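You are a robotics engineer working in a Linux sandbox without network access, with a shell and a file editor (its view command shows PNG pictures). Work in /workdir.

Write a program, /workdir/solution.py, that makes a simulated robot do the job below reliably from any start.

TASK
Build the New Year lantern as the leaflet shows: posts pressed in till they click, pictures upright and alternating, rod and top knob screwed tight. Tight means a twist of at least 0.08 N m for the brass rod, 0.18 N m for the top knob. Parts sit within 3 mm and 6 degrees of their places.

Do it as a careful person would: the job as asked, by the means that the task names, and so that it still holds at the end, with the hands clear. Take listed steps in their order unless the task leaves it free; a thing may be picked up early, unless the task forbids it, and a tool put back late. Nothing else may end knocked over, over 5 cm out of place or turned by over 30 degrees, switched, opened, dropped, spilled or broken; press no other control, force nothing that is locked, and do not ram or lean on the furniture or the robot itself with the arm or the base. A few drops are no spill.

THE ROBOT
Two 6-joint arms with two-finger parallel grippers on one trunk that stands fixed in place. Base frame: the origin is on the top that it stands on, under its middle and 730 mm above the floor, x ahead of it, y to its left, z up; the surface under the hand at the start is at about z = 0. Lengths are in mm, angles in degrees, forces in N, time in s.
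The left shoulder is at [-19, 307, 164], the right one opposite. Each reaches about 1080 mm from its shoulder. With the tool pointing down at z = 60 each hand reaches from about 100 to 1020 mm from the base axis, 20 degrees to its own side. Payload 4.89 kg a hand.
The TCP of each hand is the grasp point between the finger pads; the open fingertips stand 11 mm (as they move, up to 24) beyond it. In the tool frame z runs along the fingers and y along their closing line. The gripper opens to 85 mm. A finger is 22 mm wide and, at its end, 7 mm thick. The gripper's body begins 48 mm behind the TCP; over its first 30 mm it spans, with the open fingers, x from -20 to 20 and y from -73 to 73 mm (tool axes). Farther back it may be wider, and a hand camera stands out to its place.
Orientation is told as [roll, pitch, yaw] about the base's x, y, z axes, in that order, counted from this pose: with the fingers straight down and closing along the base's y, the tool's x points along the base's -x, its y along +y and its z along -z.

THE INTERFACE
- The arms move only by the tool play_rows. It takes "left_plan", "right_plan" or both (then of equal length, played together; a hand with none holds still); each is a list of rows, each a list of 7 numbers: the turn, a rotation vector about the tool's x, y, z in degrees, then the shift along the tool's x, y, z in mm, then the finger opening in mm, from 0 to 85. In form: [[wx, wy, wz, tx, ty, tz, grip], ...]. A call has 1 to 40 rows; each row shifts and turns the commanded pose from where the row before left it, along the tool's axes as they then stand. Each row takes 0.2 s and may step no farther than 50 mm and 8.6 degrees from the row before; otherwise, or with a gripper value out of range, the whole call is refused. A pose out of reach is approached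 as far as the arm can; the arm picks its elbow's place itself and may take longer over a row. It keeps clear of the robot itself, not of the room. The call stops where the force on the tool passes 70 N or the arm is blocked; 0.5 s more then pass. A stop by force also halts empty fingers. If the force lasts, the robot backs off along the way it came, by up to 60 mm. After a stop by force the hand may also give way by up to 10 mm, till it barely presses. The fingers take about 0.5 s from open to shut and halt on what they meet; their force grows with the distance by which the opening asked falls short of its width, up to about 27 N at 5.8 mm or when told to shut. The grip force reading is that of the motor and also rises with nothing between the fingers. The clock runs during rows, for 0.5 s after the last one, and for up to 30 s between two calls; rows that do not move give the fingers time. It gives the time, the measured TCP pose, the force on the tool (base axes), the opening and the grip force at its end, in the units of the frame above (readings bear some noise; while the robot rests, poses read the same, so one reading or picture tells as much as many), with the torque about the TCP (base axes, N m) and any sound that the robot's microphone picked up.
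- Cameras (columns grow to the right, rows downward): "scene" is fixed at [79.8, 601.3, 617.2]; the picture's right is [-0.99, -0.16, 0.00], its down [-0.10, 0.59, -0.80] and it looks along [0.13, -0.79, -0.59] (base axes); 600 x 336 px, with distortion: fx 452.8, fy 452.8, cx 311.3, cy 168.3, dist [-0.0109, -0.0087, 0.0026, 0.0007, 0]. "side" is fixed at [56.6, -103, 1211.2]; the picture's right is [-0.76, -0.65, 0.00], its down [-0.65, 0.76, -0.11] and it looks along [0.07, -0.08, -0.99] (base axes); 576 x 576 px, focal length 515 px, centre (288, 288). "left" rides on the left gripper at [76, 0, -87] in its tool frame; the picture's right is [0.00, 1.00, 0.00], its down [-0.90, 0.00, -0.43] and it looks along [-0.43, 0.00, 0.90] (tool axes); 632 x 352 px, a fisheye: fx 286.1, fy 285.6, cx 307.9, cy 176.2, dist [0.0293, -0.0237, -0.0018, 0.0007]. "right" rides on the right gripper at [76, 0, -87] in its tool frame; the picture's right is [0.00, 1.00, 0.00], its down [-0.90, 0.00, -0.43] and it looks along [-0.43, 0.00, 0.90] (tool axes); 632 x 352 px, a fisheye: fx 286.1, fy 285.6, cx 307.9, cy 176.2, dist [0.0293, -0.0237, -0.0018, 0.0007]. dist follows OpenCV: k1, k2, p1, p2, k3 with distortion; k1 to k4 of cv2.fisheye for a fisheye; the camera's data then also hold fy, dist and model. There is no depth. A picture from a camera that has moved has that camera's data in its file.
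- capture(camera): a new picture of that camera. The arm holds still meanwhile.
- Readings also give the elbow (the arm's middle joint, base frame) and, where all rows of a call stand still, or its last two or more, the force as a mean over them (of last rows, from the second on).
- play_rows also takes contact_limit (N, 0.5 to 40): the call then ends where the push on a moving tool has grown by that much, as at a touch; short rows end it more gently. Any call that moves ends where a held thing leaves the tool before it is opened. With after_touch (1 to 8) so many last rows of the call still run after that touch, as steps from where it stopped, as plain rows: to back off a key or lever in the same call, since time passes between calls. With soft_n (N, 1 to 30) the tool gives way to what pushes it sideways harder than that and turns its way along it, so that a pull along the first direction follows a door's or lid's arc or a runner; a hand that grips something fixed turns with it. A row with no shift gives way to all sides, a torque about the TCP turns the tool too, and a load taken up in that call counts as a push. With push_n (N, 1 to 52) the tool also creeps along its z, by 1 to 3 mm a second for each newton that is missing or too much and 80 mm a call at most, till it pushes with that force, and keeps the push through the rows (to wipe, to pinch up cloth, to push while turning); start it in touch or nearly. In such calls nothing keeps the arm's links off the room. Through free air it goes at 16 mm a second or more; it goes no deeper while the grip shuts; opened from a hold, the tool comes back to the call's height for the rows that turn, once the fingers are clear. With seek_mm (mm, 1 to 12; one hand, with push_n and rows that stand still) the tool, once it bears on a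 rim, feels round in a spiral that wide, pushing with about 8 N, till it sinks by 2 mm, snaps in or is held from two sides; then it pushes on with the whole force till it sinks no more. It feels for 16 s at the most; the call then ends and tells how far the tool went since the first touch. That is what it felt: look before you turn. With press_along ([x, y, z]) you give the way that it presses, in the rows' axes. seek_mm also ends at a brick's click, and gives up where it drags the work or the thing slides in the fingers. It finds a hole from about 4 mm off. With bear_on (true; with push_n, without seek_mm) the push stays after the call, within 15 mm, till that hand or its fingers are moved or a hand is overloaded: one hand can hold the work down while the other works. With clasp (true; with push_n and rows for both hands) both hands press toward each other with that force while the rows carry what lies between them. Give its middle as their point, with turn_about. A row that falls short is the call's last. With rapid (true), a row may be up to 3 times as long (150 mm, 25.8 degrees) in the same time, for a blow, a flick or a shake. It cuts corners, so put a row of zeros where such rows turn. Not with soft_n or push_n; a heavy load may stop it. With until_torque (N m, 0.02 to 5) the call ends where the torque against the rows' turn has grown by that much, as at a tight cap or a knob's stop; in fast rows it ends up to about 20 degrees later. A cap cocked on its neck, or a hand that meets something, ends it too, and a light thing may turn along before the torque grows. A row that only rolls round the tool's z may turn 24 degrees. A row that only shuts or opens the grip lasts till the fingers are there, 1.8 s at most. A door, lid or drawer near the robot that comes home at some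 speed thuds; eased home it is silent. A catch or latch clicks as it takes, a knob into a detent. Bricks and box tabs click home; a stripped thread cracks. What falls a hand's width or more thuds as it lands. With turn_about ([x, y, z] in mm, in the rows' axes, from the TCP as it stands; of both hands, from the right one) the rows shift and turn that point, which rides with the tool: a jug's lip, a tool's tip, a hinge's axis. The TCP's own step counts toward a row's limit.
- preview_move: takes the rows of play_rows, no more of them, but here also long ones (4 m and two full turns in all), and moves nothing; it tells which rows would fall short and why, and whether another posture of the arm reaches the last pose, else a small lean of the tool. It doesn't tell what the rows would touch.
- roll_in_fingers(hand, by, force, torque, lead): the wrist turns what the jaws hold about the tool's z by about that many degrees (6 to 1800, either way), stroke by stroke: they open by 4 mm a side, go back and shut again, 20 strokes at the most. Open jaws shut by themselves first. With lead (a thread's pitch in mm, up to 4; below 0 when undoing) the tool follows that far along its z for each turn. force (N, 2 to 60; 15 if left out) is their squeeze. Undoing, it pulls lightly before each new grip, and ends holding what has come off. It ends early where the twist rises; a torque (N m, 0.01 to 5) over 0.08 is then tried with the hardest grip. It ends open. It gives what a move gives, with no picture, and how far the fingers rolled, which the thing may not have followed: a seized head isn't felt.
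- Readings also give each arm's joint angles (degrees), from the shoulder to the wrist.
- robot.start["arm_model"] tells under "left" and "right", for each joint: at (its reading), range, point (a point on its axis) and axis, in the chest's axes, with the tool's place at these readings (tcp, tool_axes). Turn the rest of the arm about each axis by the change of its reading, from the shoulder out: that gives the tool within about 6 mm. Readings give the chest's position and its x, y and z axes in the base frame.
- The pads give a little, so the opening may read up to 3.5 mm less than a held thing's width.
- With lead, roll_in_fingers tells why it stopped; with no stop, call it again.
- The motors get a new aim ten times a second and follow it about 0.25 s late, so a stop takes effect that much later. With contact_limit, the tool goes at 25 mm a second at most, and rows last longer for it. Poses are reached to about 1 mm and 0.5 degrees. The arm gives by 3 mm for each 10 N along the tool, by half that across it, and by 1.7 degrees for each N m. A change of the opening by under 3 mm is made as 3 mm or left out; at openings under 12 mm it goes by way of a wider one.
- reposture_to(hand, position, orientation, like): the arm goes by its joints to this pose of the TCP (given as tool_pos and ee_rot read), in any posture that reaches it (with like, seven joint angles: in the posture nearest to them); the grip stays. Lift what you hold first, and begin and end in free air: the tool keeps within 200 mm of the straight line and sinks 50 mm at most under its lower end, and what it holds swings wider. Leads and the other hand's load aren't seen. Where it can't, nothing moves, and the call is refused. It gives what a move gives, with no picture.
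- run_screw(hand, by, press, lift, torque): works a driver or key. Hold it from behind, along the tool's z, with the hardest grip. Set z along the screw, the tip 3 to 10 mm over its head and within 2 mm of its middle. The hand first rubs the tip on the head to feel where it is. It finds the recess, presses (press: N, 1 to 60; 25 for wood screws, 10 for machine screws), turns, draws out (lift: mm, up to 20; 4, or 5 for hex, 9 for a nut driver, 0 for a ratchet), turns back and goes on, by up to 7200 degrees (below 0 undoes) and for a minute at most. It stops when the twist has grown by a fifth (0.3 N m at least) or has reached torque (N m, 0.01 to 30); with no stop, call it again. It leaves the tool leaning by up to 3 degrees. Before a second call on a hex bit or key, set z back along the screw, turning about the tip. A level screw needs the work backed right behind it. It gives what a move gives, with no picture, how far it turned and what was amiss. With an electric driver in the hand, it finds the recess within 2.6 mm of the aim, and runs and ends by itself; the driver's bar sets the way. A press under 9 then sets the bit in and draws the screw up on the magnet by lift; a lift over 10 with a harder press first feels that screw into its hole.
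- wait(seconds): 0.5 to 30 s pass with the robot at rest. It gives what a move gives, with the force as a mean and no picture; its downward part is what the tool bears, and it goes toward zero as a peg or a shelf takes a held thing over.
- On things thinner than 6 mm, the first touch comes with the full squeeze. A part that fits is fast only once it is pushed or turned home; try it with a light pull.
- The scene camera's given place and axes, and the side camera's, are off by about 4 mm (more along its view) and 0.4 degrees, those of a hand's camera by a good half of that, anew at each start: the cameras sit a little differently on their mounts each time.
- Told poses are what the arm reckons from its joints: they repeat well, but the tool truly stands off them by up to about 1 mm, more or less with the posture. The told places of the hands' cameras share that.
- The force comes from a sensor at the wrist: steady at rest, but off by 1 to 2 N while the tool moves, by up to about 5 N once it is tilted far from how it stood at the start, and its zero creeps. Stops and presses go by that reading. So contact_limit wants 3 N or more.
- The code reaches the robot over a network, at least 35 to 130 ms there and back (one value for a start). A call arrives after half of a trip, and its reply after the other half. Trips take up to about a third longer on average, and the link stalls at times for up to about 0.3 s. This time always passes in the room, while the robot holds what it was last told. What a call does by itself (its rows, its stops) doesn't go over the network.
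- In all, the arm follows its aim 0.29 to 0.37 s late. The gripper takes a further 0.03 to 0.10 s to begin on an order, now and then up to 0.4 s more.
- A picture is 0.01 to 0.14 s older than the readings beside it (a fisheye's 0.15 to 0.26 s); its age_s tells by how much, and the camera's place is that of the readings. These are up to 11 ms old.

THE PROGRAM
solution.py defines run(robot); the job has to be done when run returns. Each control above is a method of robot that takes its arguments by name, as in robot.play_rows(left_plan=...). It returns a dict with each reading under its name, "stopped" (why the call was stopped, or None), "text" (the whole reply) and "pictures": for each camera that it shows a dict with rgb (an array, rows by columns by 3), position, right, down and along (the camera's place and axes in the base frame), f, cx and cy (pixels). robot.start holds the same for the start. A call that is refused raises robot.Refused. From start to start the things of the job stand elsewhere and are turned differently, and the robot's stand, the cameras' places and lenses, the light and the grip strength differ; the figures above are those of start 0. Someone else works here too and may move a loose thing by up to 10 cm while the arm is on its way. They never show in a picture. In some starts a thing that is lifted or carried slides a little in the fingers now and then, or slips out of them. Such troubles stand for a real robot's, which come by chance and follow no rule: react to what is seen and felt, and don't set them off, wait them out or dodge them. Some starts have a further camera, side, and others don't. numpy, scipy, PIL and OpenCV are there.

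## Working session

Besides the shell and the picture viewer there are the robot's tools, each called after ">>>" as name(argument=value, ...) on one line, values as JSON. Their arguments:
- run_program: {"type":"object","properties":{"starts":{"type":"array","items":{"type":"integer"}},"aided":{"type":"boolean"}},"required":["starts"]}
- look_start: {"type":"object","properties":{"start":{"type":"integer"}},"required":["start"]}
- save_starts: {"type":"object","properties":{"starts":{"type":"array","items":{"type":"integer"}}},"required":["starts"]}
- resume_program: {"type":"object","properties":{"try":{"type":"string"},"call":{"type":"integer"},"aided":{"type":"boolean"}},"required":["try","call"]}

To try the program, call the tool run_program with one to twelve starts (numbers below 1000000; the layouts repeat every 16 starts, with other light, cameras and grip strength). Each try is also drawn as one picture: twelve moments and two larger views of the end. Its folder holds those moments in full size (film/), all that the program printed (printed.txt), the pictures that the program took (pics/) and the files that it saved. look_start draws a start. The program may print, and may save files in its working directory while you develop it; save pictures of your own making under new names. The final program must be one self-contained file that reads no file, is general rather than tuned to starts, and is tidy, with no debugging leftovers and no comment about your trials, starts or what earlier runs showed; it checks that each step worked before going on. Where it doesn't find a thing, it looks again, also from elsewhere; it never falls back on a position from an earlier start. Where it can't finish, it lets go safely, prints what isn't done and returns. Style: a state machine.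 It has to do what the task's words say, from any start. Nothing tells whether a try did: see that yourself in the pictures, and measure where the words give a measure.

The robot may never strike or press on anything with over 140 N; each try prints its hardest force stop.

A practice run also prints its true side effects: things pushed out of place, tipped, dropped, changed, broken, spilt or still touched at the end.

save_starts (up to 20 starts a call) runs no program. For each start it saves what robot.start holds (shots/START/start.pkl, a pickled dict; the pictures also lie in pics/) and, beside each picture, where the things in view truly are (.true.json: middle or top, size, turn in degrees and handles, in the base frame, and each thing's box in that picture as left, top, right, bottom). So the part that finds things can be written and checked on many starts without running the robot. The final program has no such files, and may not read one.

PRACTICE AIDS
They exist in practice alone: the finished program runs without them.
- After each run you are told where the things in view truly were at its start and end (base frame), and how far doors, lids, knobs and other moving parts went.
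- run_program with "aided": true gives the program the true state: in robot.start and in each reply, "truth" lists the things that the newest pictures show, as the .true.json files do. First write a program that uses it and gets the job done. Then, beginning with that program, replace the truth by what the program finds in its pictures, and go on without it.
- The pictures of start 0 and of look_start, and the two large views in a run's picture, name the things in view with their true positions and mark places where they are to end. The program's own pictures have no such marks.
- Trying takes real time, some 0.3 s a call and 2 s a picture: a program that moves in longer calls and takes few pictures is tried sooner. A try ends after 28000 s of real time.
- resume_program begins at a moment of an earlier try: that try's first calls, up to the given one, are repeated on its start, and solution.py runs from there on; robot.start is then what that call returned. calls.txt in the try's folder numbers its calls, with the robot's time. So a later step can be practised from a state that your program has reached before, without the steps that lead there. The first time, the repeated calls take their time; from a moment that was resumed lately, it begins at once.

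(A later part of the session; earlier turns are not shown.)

```bash
cd /workdir; cat src/e_find.py src/f_eye.py
```

```text
# ---------------------------------------------------------------- finding things by their colours

LEVELS = (3, 9, 18, 26, 45, 65, 90, 115, 150)
TABLE_LOW, TABLE_HIGH = vec(-90, -1150), vec(760, 420)


class Evidence:
    """What colour several views give each place in a grid over the table."""

    def __init__(self, views, low=TABLE_LOW, high=TABLE_HIGH, step=4.0, levels=LEVELS):
        self.step, self.levels = step, levels
        self.places = np.dstack(np.meshgrid(*[np.arange(a, b, step) for a, b in zip(low, high)], indexing="ij"))
        self.weight = np.zeros((len(levels), *self.places.shape[:2]), np.float32)
        self.votes = np.zeros((*self.weight.shape, len(COLOURS)), np.float32)
        for view in views:
            self.add(view)

    def at_level(self, z):
        return np.dstack([self.places, np.full(self.places.shape[:2], z)])

    def add(self, view):
        for k, z in enumerate(self.levels):
            points = self.at_level(z)
            pixels = view.pixels(points)
            weight = view.shows(pixels) * np.minimum(1, 550 ** 2 / np.sum((points - view.camera.p) ** 2, 2))
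            self.weight[k] += weight
            self.votes[k] += sample(view.colours, pixels) * weight[..., None]

    def share(self, level, colour):
        return self.votes[level] @ colour / (self.weight[level] + 0.2)

    def scores(self, members):
        """For each place, how well these kinds, at these poses from it, agree with the colours."""
        reach = max(np.abs(pose(kind.skin)[:, :2]).max() for kind, pose in members) + 26
        line = np.arange(-math.ceil(reach / self.step), math.ceil(reach / self.step) + 1) * self.step
        window = np.dstack(np.meshgrid(line, line, [0.0], indexing="ij"))
        gaps = lambda kind, z: np.min([point_gaps(pose.inverse()(window + z * UP), kind.blocks)
                                       for other, pose in members if other is kind], 0).reshape(window.shape[:2])
        mean = lambda image, mask: cv2.filter2D(image, -1, (mask / max(1, mask.sum())).astype(np.float32),
                                                borderType=cv2.BORDER_CONSTANT)
        per_kind, nearest = [], np.full(window.shape[:2], math.inf)
        for kind in dict.fromkeys(kind for kind, _ in members):
            layers, areas = [], []
            for k, z in enumerate(self.levels):
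                gap = gaps(kind, z)
                nearest = np.minimum(nearest, gap)
                if gap.min() < 0.5:
                    share = self.share(k, kind.colour)
                    layers.append(mean(share, gap < 1) - 0.7 * mean(share, (gap > 5) & (gap < 18)))
                    areas.append(np.sum(gap < 1) ** 2)
            per_kind.append(np.average(layers, 0, areas))
        top = max(pose(kind.skin)[:, 2].max() for kind, pose in members)
        if top < 30 and reach < 60:
            per_kind[0] -= 0.5 * mean(self.share(self.levels.index(65), members[0][0].colour), nearest < 1)
        around = (nearest > 8) & (nearest < 26)
        wood = self.share(0, paint(wood=1))
        bare = mean(wood, around) / (mean(self.weight[0] / (self.weight[0] + 0.2), around) + 0.05)
        return np.mean(per_kind, 0) * ramp(bare, 0.1, 0.5 if top > 30 or reach > 60 else 0.8)

    def best(self, members, yaws=(0,), taken=NO_SOLIDS):
        """The pose on the table, off the taken places, at which the members agree best with the colours; its score."""
        allowed = (footprint_gaps(self.places.reshape(-1, 2), taken) > 4).reshape(self.places.shape[:2])
        found = []
        for yaw in yaws:
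            scores = allowed * self.scores([(kind, flat((0, 0), yaw) @ pose) for kind, pose in members])
            at = np.unravel_index(scores.argmax(), scores.shape)
            found.append((flat(self.places[at], yaw), float(scores[at])))
        return max(found, key=lambda pair: pair[1])


# ---------------------------------------------------------------- looking

TABLE_SPOTS = np.array([(x, y, 20) for x in range(-60, 700, 40) for y in range(-1100, 320, 40)], float)
HULL_STEP, HULL_LEVELS = 20.0, vec(12, 35, 65, 100, 140, 185, 235, 290)
ON_TABLE, ROUND_ON_TABLE = vec(20, 20, 0, 0, 0, 15), vec(20, 20, 0, 0, 0, 0)
FREE = vec(6, 6, 6, 6, 6, 6)
GOOD_FIT = 0.42


def sight(view, camera, spots, blockers):
    """How well a hand camera at this pose would see each spot, from 0 to 1."""
    rays, centres = spots - camera.p, blockers[:, :3] - camera.p
    away = np.linalg.norm(rays, axis=1)
    along = unit(rays) @ centres.T
    passing = np.sum(centres ** 2, 1) - along ** 2
    covered = np.any((passing < blockers[:, 3] ** 2) & (along > 0) & (along < away[:, None]), 1)
    return view.shows(view.pixels(spots, camera)) * ~covered * np.minimum(1, -rays[:, 2] / away * (520 / away) ** 2)


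def vantages(swings, count=900):
    """Joint angles that hold the hand high over the table."""
    draw = np.random.default_rng(0).uniform
    for _ in range(count):
        lift, bend = draw(-25, 40), draw(25, 115)
        q = vec(swings[int(draw(0, len(swings)))], lift, 0, bend, lift + bend + draw(-55, 45), draw(45, 135),
                draw(-160, 160))
        points, tool = chain(q)
        if 380 < tool.p[2] < 680 and (points[5] - ARM_BASE) @ heading(q[0]) > 130:
            yield q


def arm_bulk(q):
    return np.vstack([PEDESTAL, arm_balls(chain(q)[0])[:-5]])


def clutter_seen(views, known):
    """Solids for what stands on the table besides the known things: all that no view looks past to bare wood."""
    cells = np.dstack(np.meshgrid(*[np.arange(a, b, HULL_STEP) for a, b in zip(TABLE_LOW + 20, TABLE_HIGH + (0, 300))],
                                  indexing="ij"))
    points = np.concatenate([np.broadcast_to(cells, (len(HULL_LEVELS), *cells.shape)),
                             np.broadcast_to(HULL_LEVELS[:, None, None, None], (len(HULL_LEVELS), *cells.shape[:2], 1))], 3)
    free = np.zeros(points.shape[:3], bool)
    for view in views:
        wood = cv2.erode(((view.colours[..., 0] > 0.4) * view.open).astype(np.uint8), np.ones((5, 5), np.uint8))
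        free |= sample(wood, view.pixels(points), cv2.INTER_NEAREST) > 0
    height = vec(0, HULL_LEVELS + 15)[np.cumprod(~free, 0).sum(0)]
    ground = points[0].reshape(-1, 3)
    footprints = np.vstack([known, solid(ARM_BASE, 0, SHOULDER_SWEEP), solid((0, 0), 0, 70)])
    height[footprint_gaps(ground, footprints).reshape(height.shape) < 38] = 0
    table = np.flatnonzero(free[0][(cells[:, 0, 0] > 100) & (cells[:, 0, 0] < 520)].mean(0) > 0.4)
    edge = cells[0, table.min(), 1] - HULL_STEP
    height[:, :table.min() + 3] = 0
    labels, _ = ndimage.label(height)
    height[np.bincount(labels.ravel())[labels] < 4] = 0
    height = ndimage.maximum_filter(height, 2)[1::2, 1::2]
    centres = cells[1::2, 1::2] - HULL_STEP / 2
    solids = [solid(centres[at], height[at], 0, (HULL_STEP, HULL_STEP)) for at in zip(*np.nonzero(height))]
    return np.vstack(solids + [solid((300, edge - 500), 12, 0, (600, 500))]), edge


class Eye:
    """Takes pictures with the hand cameras, and finds and measures things in them."""

    def __init__(self, arm, world):
        self.arm, self.world = arm, world
        self.mount = CAMERA_MOUNT
        self.lens = View(arm.robot.start["pictures"]["right"], arm.tool)

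    def snap(self, hand="right"):
        picture = self.arm.robot.capture(camera=hand)["pictures"][hand]
        reply = self.arm.reply
        view = View(picture, read_tool(reply, hand), reply[hand + "_finger_gap"],
                    self.mount if hand == "right" else CAMERA_MOUNT)
        view.hide(np.vstack([MAST, arm_bulk(self.arm.joints), arm_bulk(vec(reply["left_joint angles"])) * (1, -1, 1, 1)]))
        return view

    def look_round(self, count, seen, swings=None, interest=1.0):
        """Views from the high places that add most to what has been seen of the table's spots."""
        room = self.arm.room()
        least = vec(22, -math.inf if swings is not None else 10, 8)
        swings = np.arange(-120.0, 70, 10) if swings is None else swings
        places = np.array([q for q in vantages(swings) if np.all(room(q) > least)]).reshape(-1, 7)
        sights = np.array([sight(self.lens, tool_at(q) @ CAMERA_MOUNT, TABLE_SPOTS,
                                 np.vstack([self.world.fixed, arm_bulk(q)])) for q in places])
        untried, views = np.ones(len(places), bool), []
        while len(views) < count and untried.any():
            gain = (interest * np.exp(-seen) * (1 - np.exp(-sights))).sum(1)
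            best = np.argmax(untried * (gain + 1e-6) / (900 + np.abs(places - self.arm.joints).max(1)))
            way = find_route(self.arm.joints, places[best], room, tries=0)
            if way is None and abs(places[best, 0] - self.arm.joints[0]) > 5:
                untried &= places[:, 0] != places[best, 0]
            untried[best] = False
            if way is not None and self.arm.follow(way):
                views.append(self.snap())
                seen += sights[best]
        return views

    def look_at(self, point, distance, yaw=None, lean=0.0):
        """A view of the point from about this far, yaw and lean, or from as near to that as there is room."""
        room, now = self.arm.room(), self.arm.joints
        options = []
        for turned, leant, away in itertools.product(range(-180, 180, 20), (0, -20, -40, 20, 40), (1, 1.3, 1.7)):
            axes = tool_axes(turned + (yaw or 0), lean + leant)
            camera = Pose(R=axes) @ CAMERA_MOUNT
            q = joints_for(Pose(point - camera.p - away * distance * camera.R[:, 2], axes))
            if q is not None:
                change = np.abs(q - now).max() / 4 if yaw is None else abs(turned)
                options.append((change + 1.5 * abs(leant) + 100 * away, q))
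        fitting = (q for _, q in sorted(options, key=lambda option: option[0]) if np.all(room(q) > (18, 6, 5))
                   and sight(self.lens, tool_at(q) @ CAMERA_MOUNT, point[None], arm_bulk(q))[0] > 0)
        for q in itertools.islice(fitting, 12):
            way = find_route(self.arm.joints, q, room, tries=0)
            if way is not None and self.arm.follow(way):
                return self.snap()
        raise Trouble("no place to look from")

    def shape_of(self, members):
        """The outline function of some things together, in the frame of the first."""
        if len(members) == 1:
            return members[0].kind.outline
        seats = [members[0].pose.inverse() @ thing.pose for thing in members]
        solids = np.vstack([thing.solids(seat) for thing, seat in zip(members, seats)])

        def shape(eye):
            outline = np.vstack([moved(seat, thing.kind.outline(seat.inverse()(eye)))
                                 for thing, seat in zip(members, seats)])
            return outline[~hidden(outline[:, :3], eye, solids)]

        return shape

    def blockers(self, members, views):
        """The solids of the other things that may hide these."""
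        solids, middle = self.world.known(members), members[0].pose.p
        reach = max(norm((view.camera.p - middle)[:2]) for view in views) + 110
        return solids[footprint_gaps(middle[None], solids, nearest=False)[0] < reach]

    def likeness(self, views, thing, pose, blockers):
        """The share of the thing's body that has its colour in the views, or None where it is out of sight."""
        points = pose(thing.kind.core)
        shares = vec([], *[sample(view.colours, view.pixels(points))[in_sight(view, points, blockers)] @ thing.kind.colour
                           for view in views])
        return float(np.minimum(shares, 1).mean()) if len(shares) > 3 else None

    def measure(self, views, thing, shifts=disc(0), turns=(0,), slack=None, alone=False):
        """Looks for a thing, with all that it holds, near where it should be, and notes where it is if it is found."""
        members = [thing] if alone else [member for member in self.world.group(thing) if member.pose]
        shape, blockers = self.shape_of(members), self.blockers(members, views)
        if slack is None:
            slack = ON_TABLE if thing.kind.fold else ROUND_ON_TABLE
        pose = search_outline(views, shape, thing.pose, shifts, turns, blockers)
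        pose, on_edges, _ = fit_outline(views, shape, pose, slack, blockers)
        tone = self.likeness(views, thing, pose, blockers) if len(members) == 1 else None
        found = on_edges > GOOD_FIT if tone is None else tone > 0.4 and on_edges > GOOD_FIT * (1.4 - tone)
        note("measure", thing, pose, on_edges, tone, views, shape, found)
        if found:
            thing.put(pose, thing.holder)
        return found

    def settle_on(self, views, thing):
        """Lays a roughly placed thing on its edges in several far views."""
        members = self.world.group(thing)
        shape, blockers = self.shape_of(members), self.world.known(members)
        views = sorted((view for view in views if view.shows(view.pixels(thing.pose(thing.kind.skin))).mean() > 0.6),
                       key=lambda view: norm(view.camera.p - thing.pose.p))[:4]
        if views:
            pose = search_outline(views, shape, thing.pose, disc(18, 2), range(-10, 11, 2), blockers)
            thing.put(fit_outline(views, shape, pose, ON_TABLE, blockers, (3, 2))[0])

    def calibrate(self, base):
        """Fits the camera's place on the hand to views of the base from several sides."""
        views, start = [], self.arm.tool.R[:, 0]
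        for turned, distance, lean in ((0, 190, 0), (80, 300, 0), (160, 190, -20), (240, 190, 0), (240, 230, -55),
                                       (300, 200, 25), (40, 230, -50)):
            views.append(self.look_at(base.pose((0, 0, BASE_TOP)), distance, bearing(-start) + turned, lean))
            if len(views) == 1 and not self.measure(views, base, disc(12), range(-8, 9, 2)):
                raise Trouble("the base is not where it was put")
        pose, on_edges, mount = fit_outline(views, BASE.outline, base.pose, ON_TABLE, self.blockers([base], views),
                                            (9, 6, 4, 3, 2, 2), vec(3, 3, 3, 0.5, 0.5, 0.5))
        note("calibrate", base, pose, on_edges, CAMERA_MOUNT.inverse() @ mount)
        if on_edges < GOOD_FIT:
            raise Trouble("the views of the base do not agree")
        base.put(pose)
        self.mount = mount
```

```bash
cd /workdir; cat src/g_plan.py src/h_hand.py
```

```text
# ---------------------------------------------------------------- choosing grips

PAD = np.array([(x, 0, z) for x in np.linspace(-11, 11, 12) for z in np.linspace(-36, 0, 19)])
ANY_YAW = [flat((0, 0), yaw) for yaw in range(0, 360, 15)]
ANY_LEAN = (0, 15, -15, 30, -30, 45, -45, -60)
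COMFORT = vec(7, 14, 12)
BACK_OFF = 55.0
# The rack's slots are open at their ends, so a pane can only turn the rack on the spot or pull it along its length.
TOW_STEPS = (flat((0, 16)), flat((0, -16)), flat((0, 0), 10), flat((0, 0), -10))

Hold = collections.namedtuple("Hold", "width low top places leans spare")
HOLDS = {
    BASE: Hold(8, 27.5, 37, ANY_YAW, ANY_LEAN, 26),
    ROD: Hold(14, 118, 155, ANY_YAW, ANY_LEAN[:-1], 18),
    RING: Hold(58, 1.5, 10, ANY_YAW, (-60, -66, -54, 0, 30, -30), 18),
    TUBE: Hold(55, 32, 70, ANY_YAW, (-60, -66, -54, 45, 55, 0, 25, -25, -42), 20),
    POST: Hold(14, 68, 101, ANY_YAW, ANY_LEAN[:-1], 14),
    CROWN: Hold(34.6, 1.5, 10, [side_place(k) @ flat((0, 0), yaw) for k in range(6) for yaw in (0, 180)],
                (-33, 33, -42, 42, -24, 24), 14),
    BLOSSOM: Hold(4, 105, 126, ANY_YAW[::12], (-20, 20, -28, 28, -36, 36, -45, 45), 11),
    ROOF: Hold(33, 44.5, 56, ANY_YAW, ANY_LEAN, 20),
    JADE: Hold(30, 1.5, 10, ANY_YAW, ANY_LEAN, 20),
    KNOB: Hold(26, 2, 16, ANY_YAW, ANY_LEAN, 20),
    STAND: Hold(78, 3, 20, [flat((0, y), yaw) for y in (-74, 74) for yaw in (-90, 90)], (0, -25, 25, -40, 40, -50, 50), 7),
}
HOLDS[BAMBOO] = HOLDS[BLOSSOM]

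Grip = collections.namedtuple("Grip", "tool width opening cost")
Move = collections.namedtuple("Move", "grip goal way_in way_out merit")
Tow = collections.namedtuple("Tow", "handle grip way_in path")


def tow_path(start, allowed, wanted):
    """The shortest chain of allowed poses, in tow steps, that ends at a wanted one; or None."""
    queue, seen = [(0, 0, [start], None)], {(0, 0, 0)}
    while queue and len(seen) < 5000:
        cost, _, path, last = heapq.heappop(queue)
        for step in TOW_STEPS:
            pose = path[-1] @ step
            cell = tuple(np.rint(vec((pose.p - start.p)[:2], wrap(pose.yaw - start.yaw)) / 10))
            if cell not in seen:
                seen.add(cell)
                if allowed(pose):
                    if wanted(pose):
                        return path + [pose]
                    heapq.heappush(queue, (cost + (1 if step is last else 3), len(seen), path + [pose], step))
    return None


def pinch(place, low, top, lean, width):
    """The tool pose whose pads reach down to low and have the place in the middle of what they touch below top."""
    axes = tool_axes(place.yaw, lean)
    pad = (PAD + fingertip(width) * UP) @ axes.T
    floor = pad[:, 2].min()
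    touching = pad[pad[:, 2] < floor + top - low]
    return Pose(vec(place.p[:2] - touching[:, :2].mean(0), low - floor), axes)


@functools.cache
def upright_grips(kind):
    """The ways to take a part that stands upright, as tool poses in its own frame."""
    hold = HOLDS[kind]
    return [Grip(pinch(place, hold.low, hold.top, lean, hold.width), hold.width, hold.width + hold.spare, 0.04 * rank)
            for place in hold.places for rank, lean in enumerate(hold.leans)]


def grips_on(thing):
    return upright_grips(thing.kind) if thing.pose.tilt < 12 else []


def pose_key(pose):
    return np.rint(np.append(pose.p, 100 * pose.R) + 0.123).astype(int).tobytes()


def alike(a, b):
    return norm(a.p - b.p) < 25 and np.trace(a.R.T @ b.R) > 2.94


def symmetries(kind):
    return ANY_YAW[::len(ANY_YAW) // kind.fold] if kind.fold else ANY_YAW


class Planner:
    """Chooses how to take a thing so that it can also be put where it has to go."""

    def __init__(self, arm, world):
        self.arm, self.world = arm, world
        self.failed = []

    def judge(self, opening, ignore):
        """A function that tells how comfortably the hand gets through some tool poses; below 0 it doesn't."""
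        room, known = self.world.room(opening, ignore=ignore), {}
        low, high = self.world.swing_range(self.arm.joints[0], ignore)

        def comfort(tool):
            key = pose_key(tool)
            if key not in known:
                q = joints_for(tool)
                barred = q is None or not low < q[0] < high or any(alike(tool, bad) for bad in self.failed)
                known[key] = -1.0 if barred else float(np.min((room(q) - (0.5, 2, 0)) / COMFORT))
            return known[key]

        def merit(tools):
            values = []
            for tool in tools:
                values.append(min(comfort(tool), 2.0))
                if values[-1] < 0:
                    return -1.0
            return min(*values, 1.0) + 0.15 * np.mean(values)

        return merit

    @staticmethod
    def way(tool, merit, up):
        """The merit of going straight up from the tool pose and of the better way to back off, and that way."""
        straight = [tool + z * UP for z in np.linspace(5, up, 2 + int(up / 45))]
        if joints_for(tool - 4 * UP) is None or merit(straight) < 0:
            return -1.0, UP
        return max(((merit(straight + [tool + along * s for s in (BACK_OFF / 2, BACK_OFF)]), along)
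                    for along in (UP, -tool.R[:, 2])), key=lambda pair: pair[0])

    def placings(self, thing, goals, rise, upright, grips=None):
        """The moves that bring the thing, once held, down from rise above one of the goals; the best first."""
        grips = upright_grips(thing.kind) if grips is None else grips
        judges = {opening: self.judge(opening, self.world.group(thing)) for opening in {grip.opening for grip in grips}}
        known, moves = {}, []
        for grip, goal in itertools.product(grips, goals):
            tool, merit = goal @ grip.tool, judges[grip.opening]
            key = (grip.opening, pose_key(tool))
            if key not in known:
                value, way_out = self.way(tool, merit, rise) if tool.R[2, 2] < -0.999 or not upright else (-1.0, UP)
                if upright and value >= 0:
                    value = min(value, merit([Pose(tool.p + 5 * UP, yawed(angle) @ tool.R) for angle in range(-100, 101, 20)]))
                known[key] = (value - abs(joints_for(tool + 5 * UP)[6]) / 1200, way_out) if value >= 0 else None
            if known[key]:
                moves.append(Move(grip, goal, UP, known[key][1], max(0.0, known[key][0])))
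        return sorted(moves, key=lambda move: -move.merit)

    def moves(self, thing, goals, rise, lift, upright=False):
        """The moves that lift the thing and bring it down from rise above one of the goals; the best first."""
        grips, pose = grips_on(thing), thing.pose
        judges = {opening: self.judge(opening, self.world.group(thing)) for opening in {grip.opening for grip in grips}}
        takings = {id(grip): self.way(pose @ grip.tool, judges[grip.opening], lift) for grip in grips}
        moves = []
        for move in self.placings(thing, goals, rise, upright, [grip for grip in grips if takings[id(grip)][0] >= 0]):
            taking, way_in = takings[id(move.grip)]
            merit = 0.7 * min(taking, move.merit) + 0.15 * (taking + move.merit)
            moves.append(move._replace(way_in=way_in, merit=merit * (1 - move.grip.cost)))
        return sorted(moves, key=lambda move: -move.merit)

    def reaches(self, tool, opening):
        """Whether there is a plain route from where the arm is to this tool pose."""
        return find_route(self.arm.joints, joints_for(tool), self.world.room(opening), tries=0) is not None

    def passable(self, thing, moves, lift, rise):
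        """The best of the moves for which there are routes to the thing and with it to the goal, or None."""
        rejected = []
        for move in moves:
            taking, giving = thing.pose @ move.grip.tool, move.goal @ move.grip.tool
            if len(rejected) > 24:
                break
            if any(alike(tool, bad) for bad in rejected for tool in (taking, giving)):
                continue
            room = self.world.room_holding(thing, move.grip.tool.inverse(), move.grip.width)
            if not self.reaches(taking + BACK_OFF * move.way_in, move.grip.opening):
                rejected.append(taking)
            elif find_route(joints_for(taking + lift * UP), joints_for(giving + rise * UP), room, tries=0) is None:
                rejected.append(giving)
            else:
                return move
        return None

    def tow(self, holder, handles, wanted, table_edge, ignore=()):
        """How to slide a holder by one of the handles to a wanted pose, were some things out of the way, or None."""
        start, group = holder.pose, self.world.group(holder)
        ways = []
        for handle in handles:
            taking = self.judge(upright_grips(handle.kind)[0].opening, [handle, *ignore])
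            ways += [(*self.way(handle.pose @ grip.tool, taking, 10), handle, grip) for grip in grips_on(handle)]
        ways = sorted((way for way in ways if way[0] >= 0), key=lambda way: norm(way[2].pose.p - start.p) / 400 - way[0])
        others = np.vstack([self.world.solids([*group, *ignore]), solid((0, 0), 0, 62), solid(ARM_BASE, 0, 85),
                            solid((300, table_edge - 470), 0, 0, (600, 500))])
        others = others[footprint_gaps(start.p[None], others, nearest=False)[0] < 420]
        rim = holder.kind.skin[holder.kind.skin[:, 2] == 0]
        least = min(6.0, footprint_gaps(start(rim), others).min() - 1)
        towing = self.judge(upright_grips(handles[0].kind)[0].opening, [*group, *ignore])
        riders = np.vstack([holder.kind.blocks] + [rider.solids(rider.seat) for rider in group[1:]])

        def clear(pose):
            return footprint_gaps(pose(rim), others).min() >= least

        def held(hold, pose):
            return (clear(pose) and towing([pose @ hold]) >= 0 and
                    solid_gaps(arm_balls(chain(joints_for(pose @ hold))[0]), solids_at(pose, riders)).min() > 2)

        for _, way_in, handle, grip in ways[:10] if tow_path(start, clear, wanted) else ():
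            tool = handle.pose @ grip.tool
            hold = start.inverse() @ tool
            if ignore or self.reaches(tool + BACK_OFF * way_in, grip.opening):
                path = tow_path(start, functools.partial(held, hold),
                                lambda pose: wanted(pose) and towing([pose @ hold + BACK_OFF * UP]) >= 0)
                if path:
                    return Tow(handle, grip, way_in, path)
        return None


# ---------------------------------------------------------------- handling the parts

NUDGES = [0 * UP] + [reach * heading(angle + 40 * reach) for reach in (0.7, 1.4, 2.1) for angle in (0, 180, 60, 240, 120, 300)]
SLIDES = np.linspace(0 * UP, -20 * UP, 21)
HOVER = 24.0


class Hand:
    """Takes, fits, presses and screws the parts."""

    def __init__(self, arm, eye, planner):
        self.arm, self.eye, self.planner, self.world = arm, eye, planner, arm.world

    def approach(self, thing, grip, way_in):
        """Brings the open fingers near the thing and measures it from there."""
        arm = self.arm
        arm.opening = grip.opening
        self.go(thing.pose @ grip.tool + BACK_OFF * way_in)
        view = [self.eye.snap()]
        if thing.holder is not None:
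            if not self.eye.measure(view, thing.holder, disc(12, 1.5), (-4, -2, 0, 2, 4)):
                raise Missing(thing.holder)
            play = bool(thing.kind.fold)
            found = self.eye.measure(view, thing, np.linspace(-7, 7, 15)[:, None] * thing.pose.R[:, 0] * play,
                                     slack=vec(3, 0.4, 0, 0.5, 0.1, 0.3) * play)
        else:
            found = self.eye.measure(view, thing, disc(16, 1.25), range(-6, 7, 2) if thing.kind.fold else (0,))
        if not found:
            raise Missing(thing)

    def go(self, tool):
        try:
            self.arm.travel(tool)
        except Slipped:
            raise
        except Trouble:
            self.planner.failed.append(tool)
            raise

    def grasp(self, thing, grip, way_in):
        """Closes the fingers on a thing that has just been measured."""
        arm, tool = self.arm, thing.pose @ grip.tool
        arm.ease(tool + (BACK_OFF - 8) * way_in)
        if not arm.line(tool, 5, contact_limit=5):
            arm.shift(BACK_OFF / 2 * way_in, 10)
            self.planner.failed.append(tool + 5 * UP)
            raise Missing(thing)
        arm.set_fingers(grip.width - 3.5 if thing.kind is TUBE else 0)
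        note("grasp", thing, grip, arm)
        if not max(0.6, grip.width - 5) < arm.gap < grip.width + 3:
            arm.set_fingers(grip.opening)
            arm.shift(BACK_OFF * way_in, 15)
            raise Missing(thing)
        meant, found = grip.tool.inverse(), arm.tool.inverse() @ thing.pose
        swivel = turn(rotvec_of(found.R @ meant.R.T) * (0, 1, 0))
        thing.put(arm.tool @ Pose((found.p[0], meant.p[1], found.p[2]), swivel @ meant.R), arm)
        arm.held, arm.least_gap = thing, arm.gap - min(3.0, 0.6 * arm.gap)

    def let_go(self, opening, pose=None, holder=None):
        thing, self.arm.held = self.arm.held, None
        thing.put(pose or thing.pose, holder)
        self.arm.set_fingers(opening)

    def tow(self, holder, tow):
        """Slides a holder over the table."""
        arm, handle = self.arm, tow.handle
        self.approach(handle, tow.grip, tow.way_in)
        start, slot = holder.pose, handle.seat
        self.grasp(handle, tow.grip, tow.way_in)
        hold = start.inverse() @ arm.tool
        tools = [start @ tow.path[0].inverse() @ pose @ hold for pose in tow.path]
        try:
            arm.play([a.towards(b, k / 4) for a, b in zip(tools, tools[1:]) for k in (1, 2, 3, 4)], contact_limit=10)
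        finally:
            pose = arm.tool @ hold.inverse()
            pose = flat(pose.p, pose.yaw)
            self.let_go(tow.grip.opening, *((pose, None) if handle is holder else (start @ slot, holder)))
            holder.put(pose)
        arm.shift(BACK_OFF * UP, 12)
        if not self.eye.measure([self.eye.snap()], holder, disc(14, 1.5), range(-6, 7, 2)):
            raise Missing(holder)

    def measure_held(self, view, gauged=False):
        """Finds how the held thing sits in the fingers: as it was taken, or slid down in them."""
        thing = self.arm.held
        taken, height, twist = thing.seat, thing.pose.p[2], 0.5 * bool(thing.kind.fold)
        slid = not gauged and self.eye.measure([view], thing, SLIDES, slack=vec(0.3, 0.3, 3, 0.2, 0.2, twist), alone=True)
        if not slid or thing.pose.p[2] > height - 2.5:
            thing.seat = taken
            if not self.eye.measure([view], thing, slack=vec(0.8, 0.8, 0.2, 0.3, 0.3, twist), alone=True):
                raise Trouble(f"the {thing.kind.name} is not seen in the fingers")

    def gauge(self, pose):
        """Touches the held thing down at a pose that lies on a known surface, which tells how far it hangs down."""
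        arm, tool = self.arm, self.tool_for(pose)
        arm.ease(tool + (arm.aim.p[2] - tool.p[2]) * UP)
        above = arm.aim
        self.lower(tool, limit=4, beyond=6)
        arm.held.put(arm.held.pose + (pose.p[2] - arm.held.pose.p[2]) * UP, arm)
        arm.line(above, 10)

    def tool_for(self, pose):
        """The tool pose that holds the held thing at this pose."""
        return pose @ self.arm.held.seat.inverse()

    def lower(self, tool, gates=(), limit=5.0, beyond=1.5):
        """Goes straight down to the tool pose, slowly past the gates; gives the height at which a touch stopped it."""
        heights, z = [], self.arm.aim.p[2] - tool.p[2]
        while z > -beyond:
            z = max(-beyond, z - np.clip(np.abs(z - vec(gates, 0)).min() - 4, 1.2, 4.8))
            heights.append(z)
        self.arm.play([tool + z * UP for z in heights], contact_limit=limit)
        note("lower", self.arm, tool)
        return self.arm.tool.p[2] - tool.p[2]

    def feel_in(self, tool, gates, beyond=1.5, within=2.5):
        """Lowers the held thing into its place, and feels round where it catches on a rim. Gives the tool pose there."""
        caught, centre, tries = math.inf, tool, iter(NUDGES)
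        while True:
            left = self.lower(tool, vec(gates, caught), beyond=beyond)
            if left < within:
                return tool
            if left < caught - 3:
                caught, centre, tries = left, tool, iter(NUDGES[1:])
            nudge = next(tries, None)
            if nudge is None:
                raise Trouble(f"the {self.arm.held.kind.name} does not go in")
            tool = centre + nudge
            self.arm.shift(2.5 * UP)
            self.arm.settle(tool + (caught + 3) * UP)

    def press(self, top, force):
        """Presses straight down on a point with the shut fingertips; tells whether it snapped."""
        arm = self.arm
        merit = self.planner.judge(0, ())
        tools = [Pose(top + fingertip(0) * UP, tool_axes(yaw)) for yaw in range(0, 360, 15)]
        tool = max(tools, key=lambda tool: merit([tool + z * UP for z in (12, 30, 50)]) - tool.gap_to(arm.tool)[1] / 400)
        arm.opening, arm.snapped = 0.0, False
        self.go(tool + 30 * UP)
        arm.ease(tool + 6 * UP)
        self.lower(tool, limit=6, beyond=12)
        for push in (force * 0.5, force * 0.75, force):
            if not arm.snapped:
                arm.play([arm.aim] * 8, push_n=push)
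        arm.line(tool + 45 * UP, 15)
        return arm.snapped

    def screw(self, torque):
        """Turns what the fingers hold until it is this tight, and leaves the fingers open."""
        arm, thing = self.arm, self.arm.held
        thing.put(thing.pose)
        arm.held = None
        for _ in range(5):
            arm.reply = arm.robot.roll_in_fingers(hand="right", by=1080, force=15, torque=torque, lead=1.25)
            arm.aim, arm.opening = arm.tool, min(arm.gap, 85.0)
            note("screw", arm)
            if "torque asked for" in (arm.reply["stopped"] or ""):
                return
        raise Trouble(f"the {thing.kind.name} does not come tight")
```

```bash
cd /workdir; cat src/k_job.py ex/dbg.py
```

```text
# ---------------------------------------------------------------- the job

# Where a part goes: its seats in the base's frame, the height at which it first meets the lantern, the heights at
# which it has to pass a tight opening, the height that it arrives at, and how far above its seat the fingers stop.
Step = collections.namedtuple("Step", "kind seats entry gates arrival short")
ROD_TOP = BASE_TOP + 175
ROOF_SEAT = CROWN_SEAT + 10
STEPS = ([Step(ROD, [flat((0, 0), 0, BASE_TOP)], 37, (), 70, 8.3),
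          Step(RING, [flat((0, 0), 0, BASE_TOP)], ROD_TOP, (ROD_TOP, ROD_TOP - 20), ROD_TOP + 30, 0),
          Step(TUBE, [flat((0, 0), 0, BASE_TOP + 10)], ROD_TOP, (BASE_TOP + 20,), ROD_TOP + 30, 0)] +
         [Step(POST, [flat(POST_CIRCLE * heading(60 * k), 0, BASE_TOP - 10) for k in range(6)], BASE_TOP, (BASE_TOP,), 160, 2)] * 6 +
         [Step(CROWN, [flat((0, 0), 0, CROWN_SEAT)], 132, (132, 128), ROD_TOP + 30, 0)] +
         [Step(BLOSSOM, [side_place(k, BASE_TOP - 12) for k in (0, 2, 4)], ROOF_SEAT, (ROOF_SEAT, BASE_TOP), 170, 8.7)] * 3 +
         [Step(BAMBOO, [side_place(k, BASE_TOP - 12) for k in (1, 3, 5)], ROOF_SEAT, (ROOF_SEAT, BASE_TOP), 170, 8.7)] * 3 +
         [Step(ROOF, [flat((0, 0), 0, ROOF_SEAT)], ROD_TOP, (ROD_TOP - 35, ROD_TOP - 55, 140), ROD_TOP + 30, 0),
          Step(JADE, [flat((0, 0), 0, ROOF_SEAT + 56)], ROD_TOP, (ROD_TOP,), ROD_TOP + 30, 0),
          Step(KNOB, [flat((0, 0), 0, ROOF_SEAT + 66)], ROD_TOP, (), ROD_TOP + 30, 5.7)])
TIGHT = {ROD: 0.11, KNOB: 0.23}
LIFTS = {ROD: 35.0, POST: 30.0, BLOSSOM: 42.0, BAMBOO: 42.0}
LEAST_SCORE = {ROOF: 0.42, CROWN: 0.5, BASE: 0.45, RACK: 0.24, STAND: 0.25, TUBE: 0.35, RING: 0.3, JADE: 0.2, KNOB: 0.38}


class Job:
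    """The state machine: each state does one piece of work and gives the next state."""

    def __init__(self, robot):
        self.world = World()
        self.arm = Arm(robot, self.world)
        self.eye = Eye(self.arm, self.world)
        self.planner = Planner(self.arm, self.world)
        self.hand = Hand(self.arm, self.eye, self.planner)
        self.loose = {kind: Thing(kind) for kind in LEAST_SCORE}
        self.base, self.rack, self.stand = (self.loose[kind] for kind in (BASE, RACK, STAND))
        self.world.things = (list(self.loose.values()) + [Thing(ROD, self.stand, ROD_HOLE)] +
                             [Thing(POST, self.stand, hole) for hole in POST_HOLES] +
                             [Thing(BLOSSOM if k < 3 else BAMBOO, self.rack, slot) for k, slot in enumerate(RACK_SLOTS)])
        self.table_edge = TABLE_LOW[1]
        self.homes = {}
        self.built = []
        self.part = self.move = None

    # ---- finding the things

    def wake(self):
        """Raises both arms without swinging them, the left one looking about on its way out of the work."""
        arm = self.arm
        swing, roll = arm.joints[[0, 6]]
        if arm.joints[1] < -60:
            for lift, bend in ((-55, 25), (-30, 15), (0, 20)):
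                arm.reposture("right", vec(swing, lift, 0, bend, lift + bend, 90, roll))
            arm.reposture("right", vec(40, 0, 0, 20, 20, 90, 40))
        else:
            arm.shift(max(0, 400 - arm.tool.p[2]) * UP)
        swing, roll = vec(arm.reply["left_joint angles"])[[0, 6]]
        self.views = []
        for posture in ((0, 0, 70, 70, 90, roll), (0, 0, 70, 60, 100, 10), (-10, 0, 50, 15, 95, 10)):
            arm.reposture("left", vec(swing, posture))
            self.views.append(self.eye.snap("left"))
        arm.reposture("left", vec(swing, -20, 0, 40, 20, 90, 10))
        self.world.fixed = np.vstack([MAST, left_arm_balls(vec(arm.reply["left_joint angles"]))])
        return self.survey

    def survey(self):
        """Looks over the table; the shoulder only swings once the tall things near it are known."""
        seen, near = np.zeros(len(TABLE_SPOTS)), 1 + 2 * (np.linalg.norm(TABLE_SPOTS - ARM_BASE, axis=1) < 380)
        for _ in range(3):
            self.views += self.eye.look_round(4, seen, self.arm.joints[:1], near)
            self.take_stock(self.views)
            if self.rack.pose and self.stand.pose:
                break
        else:
            raise Trouble("the rack and the stand were not both found")
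        self.views += self.eye.look_round(5, seen, None, near)
        self.take_stock(self.views)
        return self.clear_rack

    def take_stock(self, views):
        """Finds every loose thing in the views, and what else stands on the table."""
        evidence, taken = Evidence(views), NO_SOLIDS
        for thing in self.loose.values():
            thing.put(None)
        for kind, thing in self.loose.items():
            riders = [(rider.kind, rider.seat) for rider in self.world.group(thing)[1:]]
            yaws = range(0, 360, 12) if riders else range(0, 60, 10) if kind.fold else (0,)
            pose, score = evidence.best(riders or [(kind, Pose())], yaws, taken)
            note("stock", thing, pose, score)
            if score > LEAST_SCORE[kind]:
                thing.put(pose)
                taken = np.vstack([taken, thing.solids()])
        for thing in self.loose.values():
            if thing.pose and thing.kind.fold:
                self.eye.settle_on(views, thing)
        self.world.clutter, self.table_edge = clutter_seen(views, self.world.known())

    # ---- making room

    def shoulder_gap(self, holder, pose):
        """The room between the swinging shoulder and what the holder holds, were it at this pose."""
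        edges = [rider.seat((x * rider.kind.radius, 0, 0)) for rider in self.world.group(holder)[1:] for x in (-1, 0, 1)]
        return np.linalg.norm((pose(np.reshape(edges, (-1, 3))) - ARM_BASE)[:, :2], axis=1).min(initial=1e3) - SHOULDER_SWEEP

    def plan_tow(self, holder, wanted, ignore=()):
        handles = self.world.group(holder)[1:] if holder is self.rack else [holder]
        return self.planner.tow(holder, handles, wanted, self.table_edge, ignore)

    def pull_clear(self, holder):
        """Slides a holder out of the shoulder's sweep, or moves a part that hinders that; tells whether it did either."""
        off_mast = lambda pose: min(norm((pose @ rider.seat).p[:2]) for rider in self.world.group(holder)[1:]) > 150
        wanted = lambda pose: self.shoulder_gap(holder, pose) > 12 and off_mast(pose)
        tow = self.plan_tow(holder, wanted)
        if tow:
            self.homes.setdefault(holder, holder.pose)
            self.hand.tow(holder, tow)
            return True
        near = [thing for thing in self.loose.values() if thing.pose and not thing.holder and thing not in
                (self.rack, self.stand) and len(self.world.group(thing)) == 1]
        for thing in sorted(near, key=lambda thing: norm(thing.pose.p - holder.pose.p))[:4]:
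            tow = self.plan_tow(holder, wanted, [thing])
            if tow and self.stand_elsewhere(thing, np.vstack([holder.solids(pose) for pose in tow.path])):
                return True
        return False

    def clear_rack(self):
        if self.shoulder_gap(self.rack, self.rack.pose) < 5 and self.pull_clear(self.rack):
            return self.clear_rack
        return self.place_base

    def free_spots(self, thing, margin, keep_out=NO_SOLIDS):
        """Places on the table where the thing would have this much room, and the room that it has there."""
        spots = np.array([(x, y, 0) for x in range(0, 720, 12) for y in range(-1140, 400, 12)], float)
        spots = np.vstack([thing.pose.p * (1, 1, 0), spots])
        others = [self.world.solids(self.world.group(thing)), solid((0, 0), 0, 70), solid(ARM_BASE, 0, 100), keep_out]
        others += [holder.solids(home) for holder, home in self.homes.items()]
        gaps = np.minimum(footprint_gaps(spots, np.vstack(others)), spots[:, 1] - self.table_edge - 30) - thing.kind.radius
        return spots[gaps > margin], gaps[gaps > margin]

    def stand_elsewhere(self, thing, keep_out=NO_SOLIDS, suits=lambda: True):
        """Stands a thing on a free spot at which it suits; tells whether there was one."""
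        start, lift = (thing.holder, thing.seat), LIFTS.get(thing.kind, 20.0)
        spots, gaps = self.free_spots(thing, 14, keep_out)
        away = np.linalg.norm((spots - ARM_BASE)[:, :2], axis=1)
        cost = 0.2 * np.linalg.norm(spots - thing.pose.p, axis=1) + 2 * np.maximum(0, 350 - away) - np.minimum(gaps, 70)
        for _ in range(min(8, len(cost))):
            spot = flat(spots[cost.argmin()], thing.pose.yaw)
            cost[np.linalg.norm(spots - spot.p, axis=1) < 60] += 1000
            thing.put(spot)
            suited = suits()
            thing.holder, thing.seat = start
            moves = self.planner.moves(thing, [spot @ turned for turned in symmetries(thing.kind)], 35, lift) if suited else []
            move = self.planner.passable(thing, moves, lift, 35)
            if move:
                note("move", thing, move)
                self.set_down(thing, move)
                return True
        return False

    def rehearse(self):
        """The least merit among the best moves of all the steps, were the lantern built where the base now stands."""
        kept, least = [(thing, thing.holder, thing.seat) for thing in self.world.things], 2.0
        for step in STEPS:
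            part, moves = self.choose(step)
            note("rehearse", step, moves)
            if part.pose and not (moves and moves[0].merit > 0.75):
                moves = self.planner.placings(part, self.goals(step), *self.column(step))
            least = min(least, moves[0].merit if moves else -1.0 if part.pose else least)
            if least < 0:
                break
            part.put(moves[0].goal - step.short * UP if moves else self.base.pose @ step.seats[0], self.base)
        for thing, holder, seat in kept:
            thing.holder, thing.seat = holder, seat
        return least

    def choose_site(self):
        """A pose for the base at which every step can be done, and the move that takes it there (None: it stays)."""
        base, start = self.base, self.base.pose
        spots, gaps = self.free_spots(base, 4)
        away = np.linalg.norm((spots - ARM_BASE)[:, :2], axis=1)
        cost = (0.1 * np.linalg.norm(spots - start.p, axis=1) + 1.2 * np.maximum(0, 365 - away) +
                0.15 * np.maximum(0, away - 520) - 0.8 * np.minimum(gaps, 30) + np.maximum(0, 290 - np.linalg.norm(spots, axis=1)))
        cost[np.linalg.norm(spots - start.p, axis=1) < 1] -= 45
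        cost[(away < 305) | (away > 800)] = math.inf
        best = (0.0, None, None)
        for _ in range(6):
            if not len(cost) or cost.min() == math.inf or best[0] > 0.7:
                break
            spot = spots[cost.argmin()]
            cost[np.linalg.norm(spots - spot, axis=1) < 40] = math.inf
            stays = norm(spot - start.p) < 1
            goals = [flat(spot, start.yaw + 60 * k) for k in range(6)]
            move = None if stays else self.planner.passable(base, self.planner.moves(base, goals, 35, 20), 20, 35)
            if stays or move:
                base.put(start if stays else move.goal)
                best = max(best, (self.rehearse(), base.pose, move), key=lambda option: option[0])
                note("site", spot, best[0])
                base.put(start)
        if best[1] is None:
            raise Trouble("no place to build the lantern")
        return best[1:]

    def set_down(self, thing, move):
        """Takes a thing and stands it on the table at the move's goal."""
        hand = self.hand
        hand.approach(thing, move.grip, move.way_in)
        hand.grasp(thing, move.grip, move.way_in)
        self.arm.shift(LIFTS.get(thing.kind, 20.0) * UP, 10)
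        hand.go(hand.tool_for(move.goal) + 35 * UP)
        if thing.kind is not BASE:
            hand.measure_held(self.eye.snap())
        tool = hand.tool_for(move.goal)
        self.arm.ease(tool + 25 * UP)
        hand.lower(tool, (12,), limit=5 if thing.kind is BASE else 3.5, beyond=3)
        hand.let_go(move.grip.opening, flat(thing.pose.p, thing.pose.yaw))
        self.arm.shift(BACK_OFF * move.way_out, 12)

    def place_base(self):
        if not self.base.pose:
            raise Missing(self.base)
        site, move = self.choose_site()
        if move:
            self.set_down(self.base, move)
        return self.calibrate

    def calibrate(self):
        self.arm.opening = 85.0
        self.eye.calibrate(self.base)
        return self.next_step

    # ---- building

    @property
    def step(self):
        return STEPS[len(self.built)]

    def goals(self, step):
        """The poses at which the fingers may leave the step's part."""
        placed_parts = [thing.seat.p for thing in self.world.things if thing.holder is self.base and thing.kind is step.kind]
        return [self.base.pose @ seat @ turned + step.short * UP for seat in step.seats for turned in symmetries(step.kind)
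                if all(norm((seat.p - p)[:2]) > 20 for p in placed_parts)]

    @staticmethod
    def column(step):
        """How far the hand comes straight down, and whether it must stand upright."""
        return step.arrival - step.seats[0].p[2] - step.short, step.kind in TIGHT

    def choose(self, step):
        """The part that is best taken next for the step, and its moves."""
        parts = [thing for thing in self.world.things if thing.kind is step.kind and thing.holder is not self.base]
        rise, upright = self.column(step)
        best = (parts[0], [])
        if step.kind is BAMBOO and len(parts) > 1 and self.rack in self.homes:
            parts.remove(max(parts, key=lambda part: part.seat.p[1] if part.holder is self.rack else -math.inf))
        for part in sorted((part for part in parts if part.pose), key=lambda part: -norm(part.pose.p - ARM_BASE)):
            moves = self.planner.moves(part, self.goals(step), rise, LIFTS.get(step.kind, 20.0), upright)
            if moves and (not best[1] or moves[0].merit > best[1][0].merit):
                best = (part, moves)
            if moves and moves[0].merit > 0.7:
                break
        return best

    def next_step(self):
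        """Chooses how to do the next step."""
        if any(self.due_home(holder) for holder in self.homes):
            return self.return_holder
        if len(self.built) == len(STEPS):
            return self.finish
        self.part, moves = self.choose(self.step)
        if not self.part.pose:
            raise Missing(self.part)
        self.move = self.planner.passable(self.part, moves, LIFTS.get(self.step.kind, 20.0), self.column(self.step)[0])
        if not self.move or self.move.merit < 0.45:
            return self.restand
        note("move", self.part, self.move)
        return self.fetch

    def restand(self):
        """Stands the part where the hand can take it as its step needs, or clears the way to it."""
        step, least = self.step, self.move.merit + 0.3 if self.move else 0.3
        rise, upright = self.column(step)
        suits = lambda: any(move.merit > least for move in self.planner.moves(self.part, self.goals(step), rise, 20.0, upright))
        if step.kind not in (BLOSSOM, BAMBOO) and self.stand_elsewhere(self.part, suits=suits):
            return self.next_step
        if self.move:
            return self.fetch
        if any(self.shoulder_gap(holder, holder.pose) < 5 and self.pull_clear(holder) for holder in (self.stand, self.rack)):
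            return self.next_step
        raise Trouble(f"no way to take the {step.kind.name}")

    def fetch(self):
        part, move = self.part, self.move
        self.hand.approach(part, move.grip, move.way_in)
        self.hand.grasp(part, move.grip, move.way_in)
        self.arm.shift(LIFTS.get(part.kind, 20.0) * UP, 10)
        self.seat = self.base.pose.inverse() @ move.goal
        return self.bring

    def measure_lantern(self, view):
        if not self.eye.measure([view], self.base, disc(6), (-3, -1.5, 0, 1.5, 3)):
            raise Missing(self.base)

    def bring(self):
        """Carries the part to just over its place and measures both from there."""
        arm, hand, step = self.arm, self.hand, self.step
        over = lambda z: hand.tool_for(self.base.pose @ self.seat) + (z - self.seat.p[2]) * UP
        hand.go(over(step.arrival))
        if step.arrival > step.entry + HOVER + 12 and not arm.line(over(step.entry + HOVER), 5, contact_limit=5):
            arm.line(over(step.arrival), 15)
            raise Missing(self.base)
        view = self.eye.snap()
        hand.measure_held(view)
        self.measure_lantern(view)
        if step.kind is ROD:
            hand.gauge(self.base.pose @ self.seat - step.short * UP + 22 * arm.tool.R[:, 1])
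            hand.measure_held(self.eye.snap(), gauged=True)
        arm.settle(over(step.entry + 5))
        return self.fit

    def fit(self):
        """Lowers the part into its place and makes it fast."""
        arm, hand, step, part, move = self.arm, self.hand, self.step, self.part, self.move
        goal = self.base.pose @ self.seat
        arm.snapped = False
        tool = hand.feel_in(hand.tool_for(goal), vec(step.gates) - self.seat.p[2] if step.gates else (),
                            beyond=0 if part.kind.fold == 2 else 2.5, within=1.6 if part.kind in TIGHT else 2.5)
        seated = goal - step.short * UP
        if part.kind in TIGHT:
            hand.screw(TIGHT[part.kind])
            part.put(seated, self.base)
        else:
            if part.kind is POST and not arm.snapped:
                hand.lower(tool, (), limit=13, beyond=8)
            hand.let_go(move.grip.opening, seated, self.base)
        arm.shift(BACK_OFF * move.way_out, 12)
        if part.kind is POST and not arm.snapped and not hand.press(seated((0, 0, POST.height + 2)), 48):
            raise Trouble("the post did not click")
        return self.check

    def check(self):
        """Looks whether the part sits as deep as it should."""
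        part, seat = self.part, self.part.seat
        view = self.eye.snap()
        if not self.eye.measure([view], self.base, disc(5), range(-8, 9, 2)):
            raise Missing(self.base)
        found = self.eye.measure([view], part, np.linspace(-3 * UP, 16 * UP, 20), slack=vec(0.5, 0.5, 3, 0.5, 0.5, 0), alone=True)
        proud = part.seat.p[2] - seat.p[2]
        note("check", part, found, proud)
        part.seat = seat
        self.built.append(part)
        return self.next_step

    def at_home(self, holder, pose, share=1.0):
        return np.all(np.less(pose.gap_to(self.homes[holder]), (40 * share, 24 * share)))

    def due_home(self, holder):
        """The stand goes back once it is empty, the rack by the last pane in it."""
        return len(self.world.group(holder)) == 1 + (holder is self.rack) and not self.at_home(holder, holder.pose)

    def return_holder(self):
        holder = next(filter(self.due_home, self.homes))
        tow = self.plan_tow(holder, lambda pose: self.at_home(holder, pose, 0.7))
        if not tow:
            raise Trouble(f"no way to slide the {holder.kind.name} back")
        self.hand.tow(holder, tow)
        return self.next_step

    def finish(self):
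        self.arm.opening = 85.0
        self.eye.look_at(self.base.pose((0, 0, 100)), 400)
        return None

    def work(self, state):
        while state:
            note("state", self, state)
            state = state()


def run(robot):
    job = Job(robot)
    job.work(job.wake)


# ======== debugging hooks
import pickle, time, traceback, sys
np.set_printoptions(precision=1, suppress=True, linewidth=200)
D = dict(calls=0, truth=[], t=0, n=0, job=None)
NAMES = {'base': 'lantern base', 'crown': 'lantern crown', 'roof': 'lantern roof', 'rod': 'brass rod', 'post': 'lantern post'}
class Spy:
    def __init__(s, robot): s._r = robot; s.start = robot.start; s.Refused = robot.Refused
    def __getattr__(s, name):
        f = getattr(s._r, name)
        def g(**k):
            r = f(**k); D['calls'] += 1; D['t'] = r.get('t', D['t'])
            if name == 'capture': D['truth'] = r.get('truth', []); D['pic'] = D['calls']
            return r
        return g
def dump(job):
    W = job.world; ix = lambda h: None if h is None else 'arm' if h is job.arm else W.things.index(h)
    return dict(things=[(ix(t.holder), t.seat and (t.seat.p, t.seat.R)) for t in W.things], tool=(job.arm.tool.p, job.arm.tool.R), q=job.arm.joints,
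                mount=(job.eye.mount.p, job.eye.mount.R), clutter=W.clutter, fixed=W.fixed, edge=job.table_edge, built=[W.things.index(t) for t in job.built],
                home={W.things.index(h): (p.p, p.R) for h, p in job.homes.items()}, gap=job.arm.gap, opening=job.arm.opening, calls=D['calls'], truth=D['truth'])
def say(*a): print(f"[{D['calls']} {D['t']:.0f}s]", *a)
def off_truth(thing, pose):
    c = pose((0, 0, thing.kind.height / 2)); T = [t for t in D['truth'] if t['name'] == NAMES.get(thing.kind.name, thing.kind.name)]
    if not T: return ''
    t = min(T, key=lambda t: norm(vec(t['centre']) - c)); per = 360 / thing.kind.fold if thing.kind.fold else 0
    return f"err {c - t['centre']} yaw {wrap(pose.yaw - t['yaw'], per) if per else 0:.0f} tilt {pose.tilt:.1f}/{t['tilt']}"
REC = []
def note(tag, *a):
    if tag == 'play':
        r = a[0].reply
        if r['stopped']: say('  stop:', r['stopped'][:110].replace('the force on the tool changed by as much as was asked', 'LIM').split('; the comm')[0], 'F', a[0].force, 'p', a[0].tool.p)
        if 'heard' in r['text']: say('  ', r['text'][r['text'].index('heard'):][:40].split('\n')[0])
    elif tag == 'measure':
        thing, pose, on_edges, tone, views, shape, found = a
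        say(f"  see {thing.kind.name} {'ok' if found else 'NO'} q {on_edges:.2f} tone {tone if tone is None else round(tone, 2)} moved {pose.p - thing.pose.p} {wrap(pose.yaw - thing.pose.yaw):.1f}", off_truth(thing, pose))
        REC.append(dict(dump(D['job']), thing=D['job'].world.things.index(thing), pose=(pose.p, pose.R), q_edges=on_edges, tone=tone, pic=D['pic'], state=D['state']))
    elif tag == 'calibrate': say('  calibrate q %.2f' % a[2], 'mount', a[3].p, np.round(rotvec_of(a[3].R) * 10) , off_truth(a[0], a[1]))
    elif tag == 'grasp': say('  grasp', a[0].kind.name, 'gap', a[2].gap, 'F', a[2].force, 'off', a[2].tool.p - a[2].aim.p)
    elif tag == 'lower': say('  lower', a[0].tool.p - a[1].p, 'F', a[0].force)
    elif tag == 'screw': say('  screw', a[0].reply['stopped'], a[0].tool.p, a[0].reply['text'][:160].replace('\n', ' '))
    elif tag == 'stock': D.setdefault('stock', {})[a[0].kind.name] = f"{a[0].kind.name[:5]} {a[1].p[0]:.0f},{a[1].p[1]:.0f} {a[2]:.2f}"
    elif tag == 'site': say('  site', a[0], round(a[1], 2))
    elif tag == 'move':
        t = a[0].pose @ a[1].grip.tool; g = a[1].goal @ a[1].grip.tool
        say('  move', a[0].kind.name, a[0].pose.p, 'z', np.round(t.R[:, 2] * 10), 'to', a[1].goal.p, 'z', np.round(g.R[:, 2] * 10), 'merit %.2f' % a[1].merit)
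    elif tag == 'check': say('  check', a[0].kind.name, a[1], '%.1f' % a[2])
    elif tag == 'state':
        D['job'], D['state'] = a[0], a[1].__name__
        if D.get('stock'): say('  stock', '; '.join(D.pop('stock').values()))
        say(D['state'], f'cpu {time.process_time():.0f}')
        REC.append(dict(dump(a[0]), state=D['state'], thing=None))
    elif tag not in ('rehearse',): say('  ' + tag, *a)
_run = run
RESUME = None
def resume(robot):
    spy = Spy(robot); spy.start = dict(robot.start, pictures=robot.capture(camera='right')['pictures'])
    rec = [r for r in pickle.load(open(f'/workdir/runs/{RESUME[0]}/rec.pkl', 'rb')) if r['thing'] is None and r['calls'] == RESUME[1]][-1 if len(RESUME) < 3 else RESUME[2]]
    job = Job(spy); W = job.world; D['calls'] = RESUME[1] + 1
    for t, (h, s) in zip(W.things, rec['things']):
        t.holder = None if h is None else W.things[h]; t.seat = s and Pose(*s)
    W.clutter, W.fixed, job.table_edge = rec['clutter'], rec['fixed'], rec['edge']; job.built = [W.things[k] for k in rec['built']]
    job.homes = {W.things[k]: Pose(*p) for k, p in (rec['home'] or {}).items()}; job.eye.mount = Pose(*rec['mount']); job.arm.opening = rec['opening']
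    job.work(getattr(job, 'next_step' if rec['state'] == 'fetch' else rec['state']))
def run(robot):
    try: resume(robot) if RESUME else _run(Spy(robot))
    except Exception: traceback.print_exc(file=sys.stdout)
    finally: pickle.dump(REC, open('rec.pkl', 'wb'))
```

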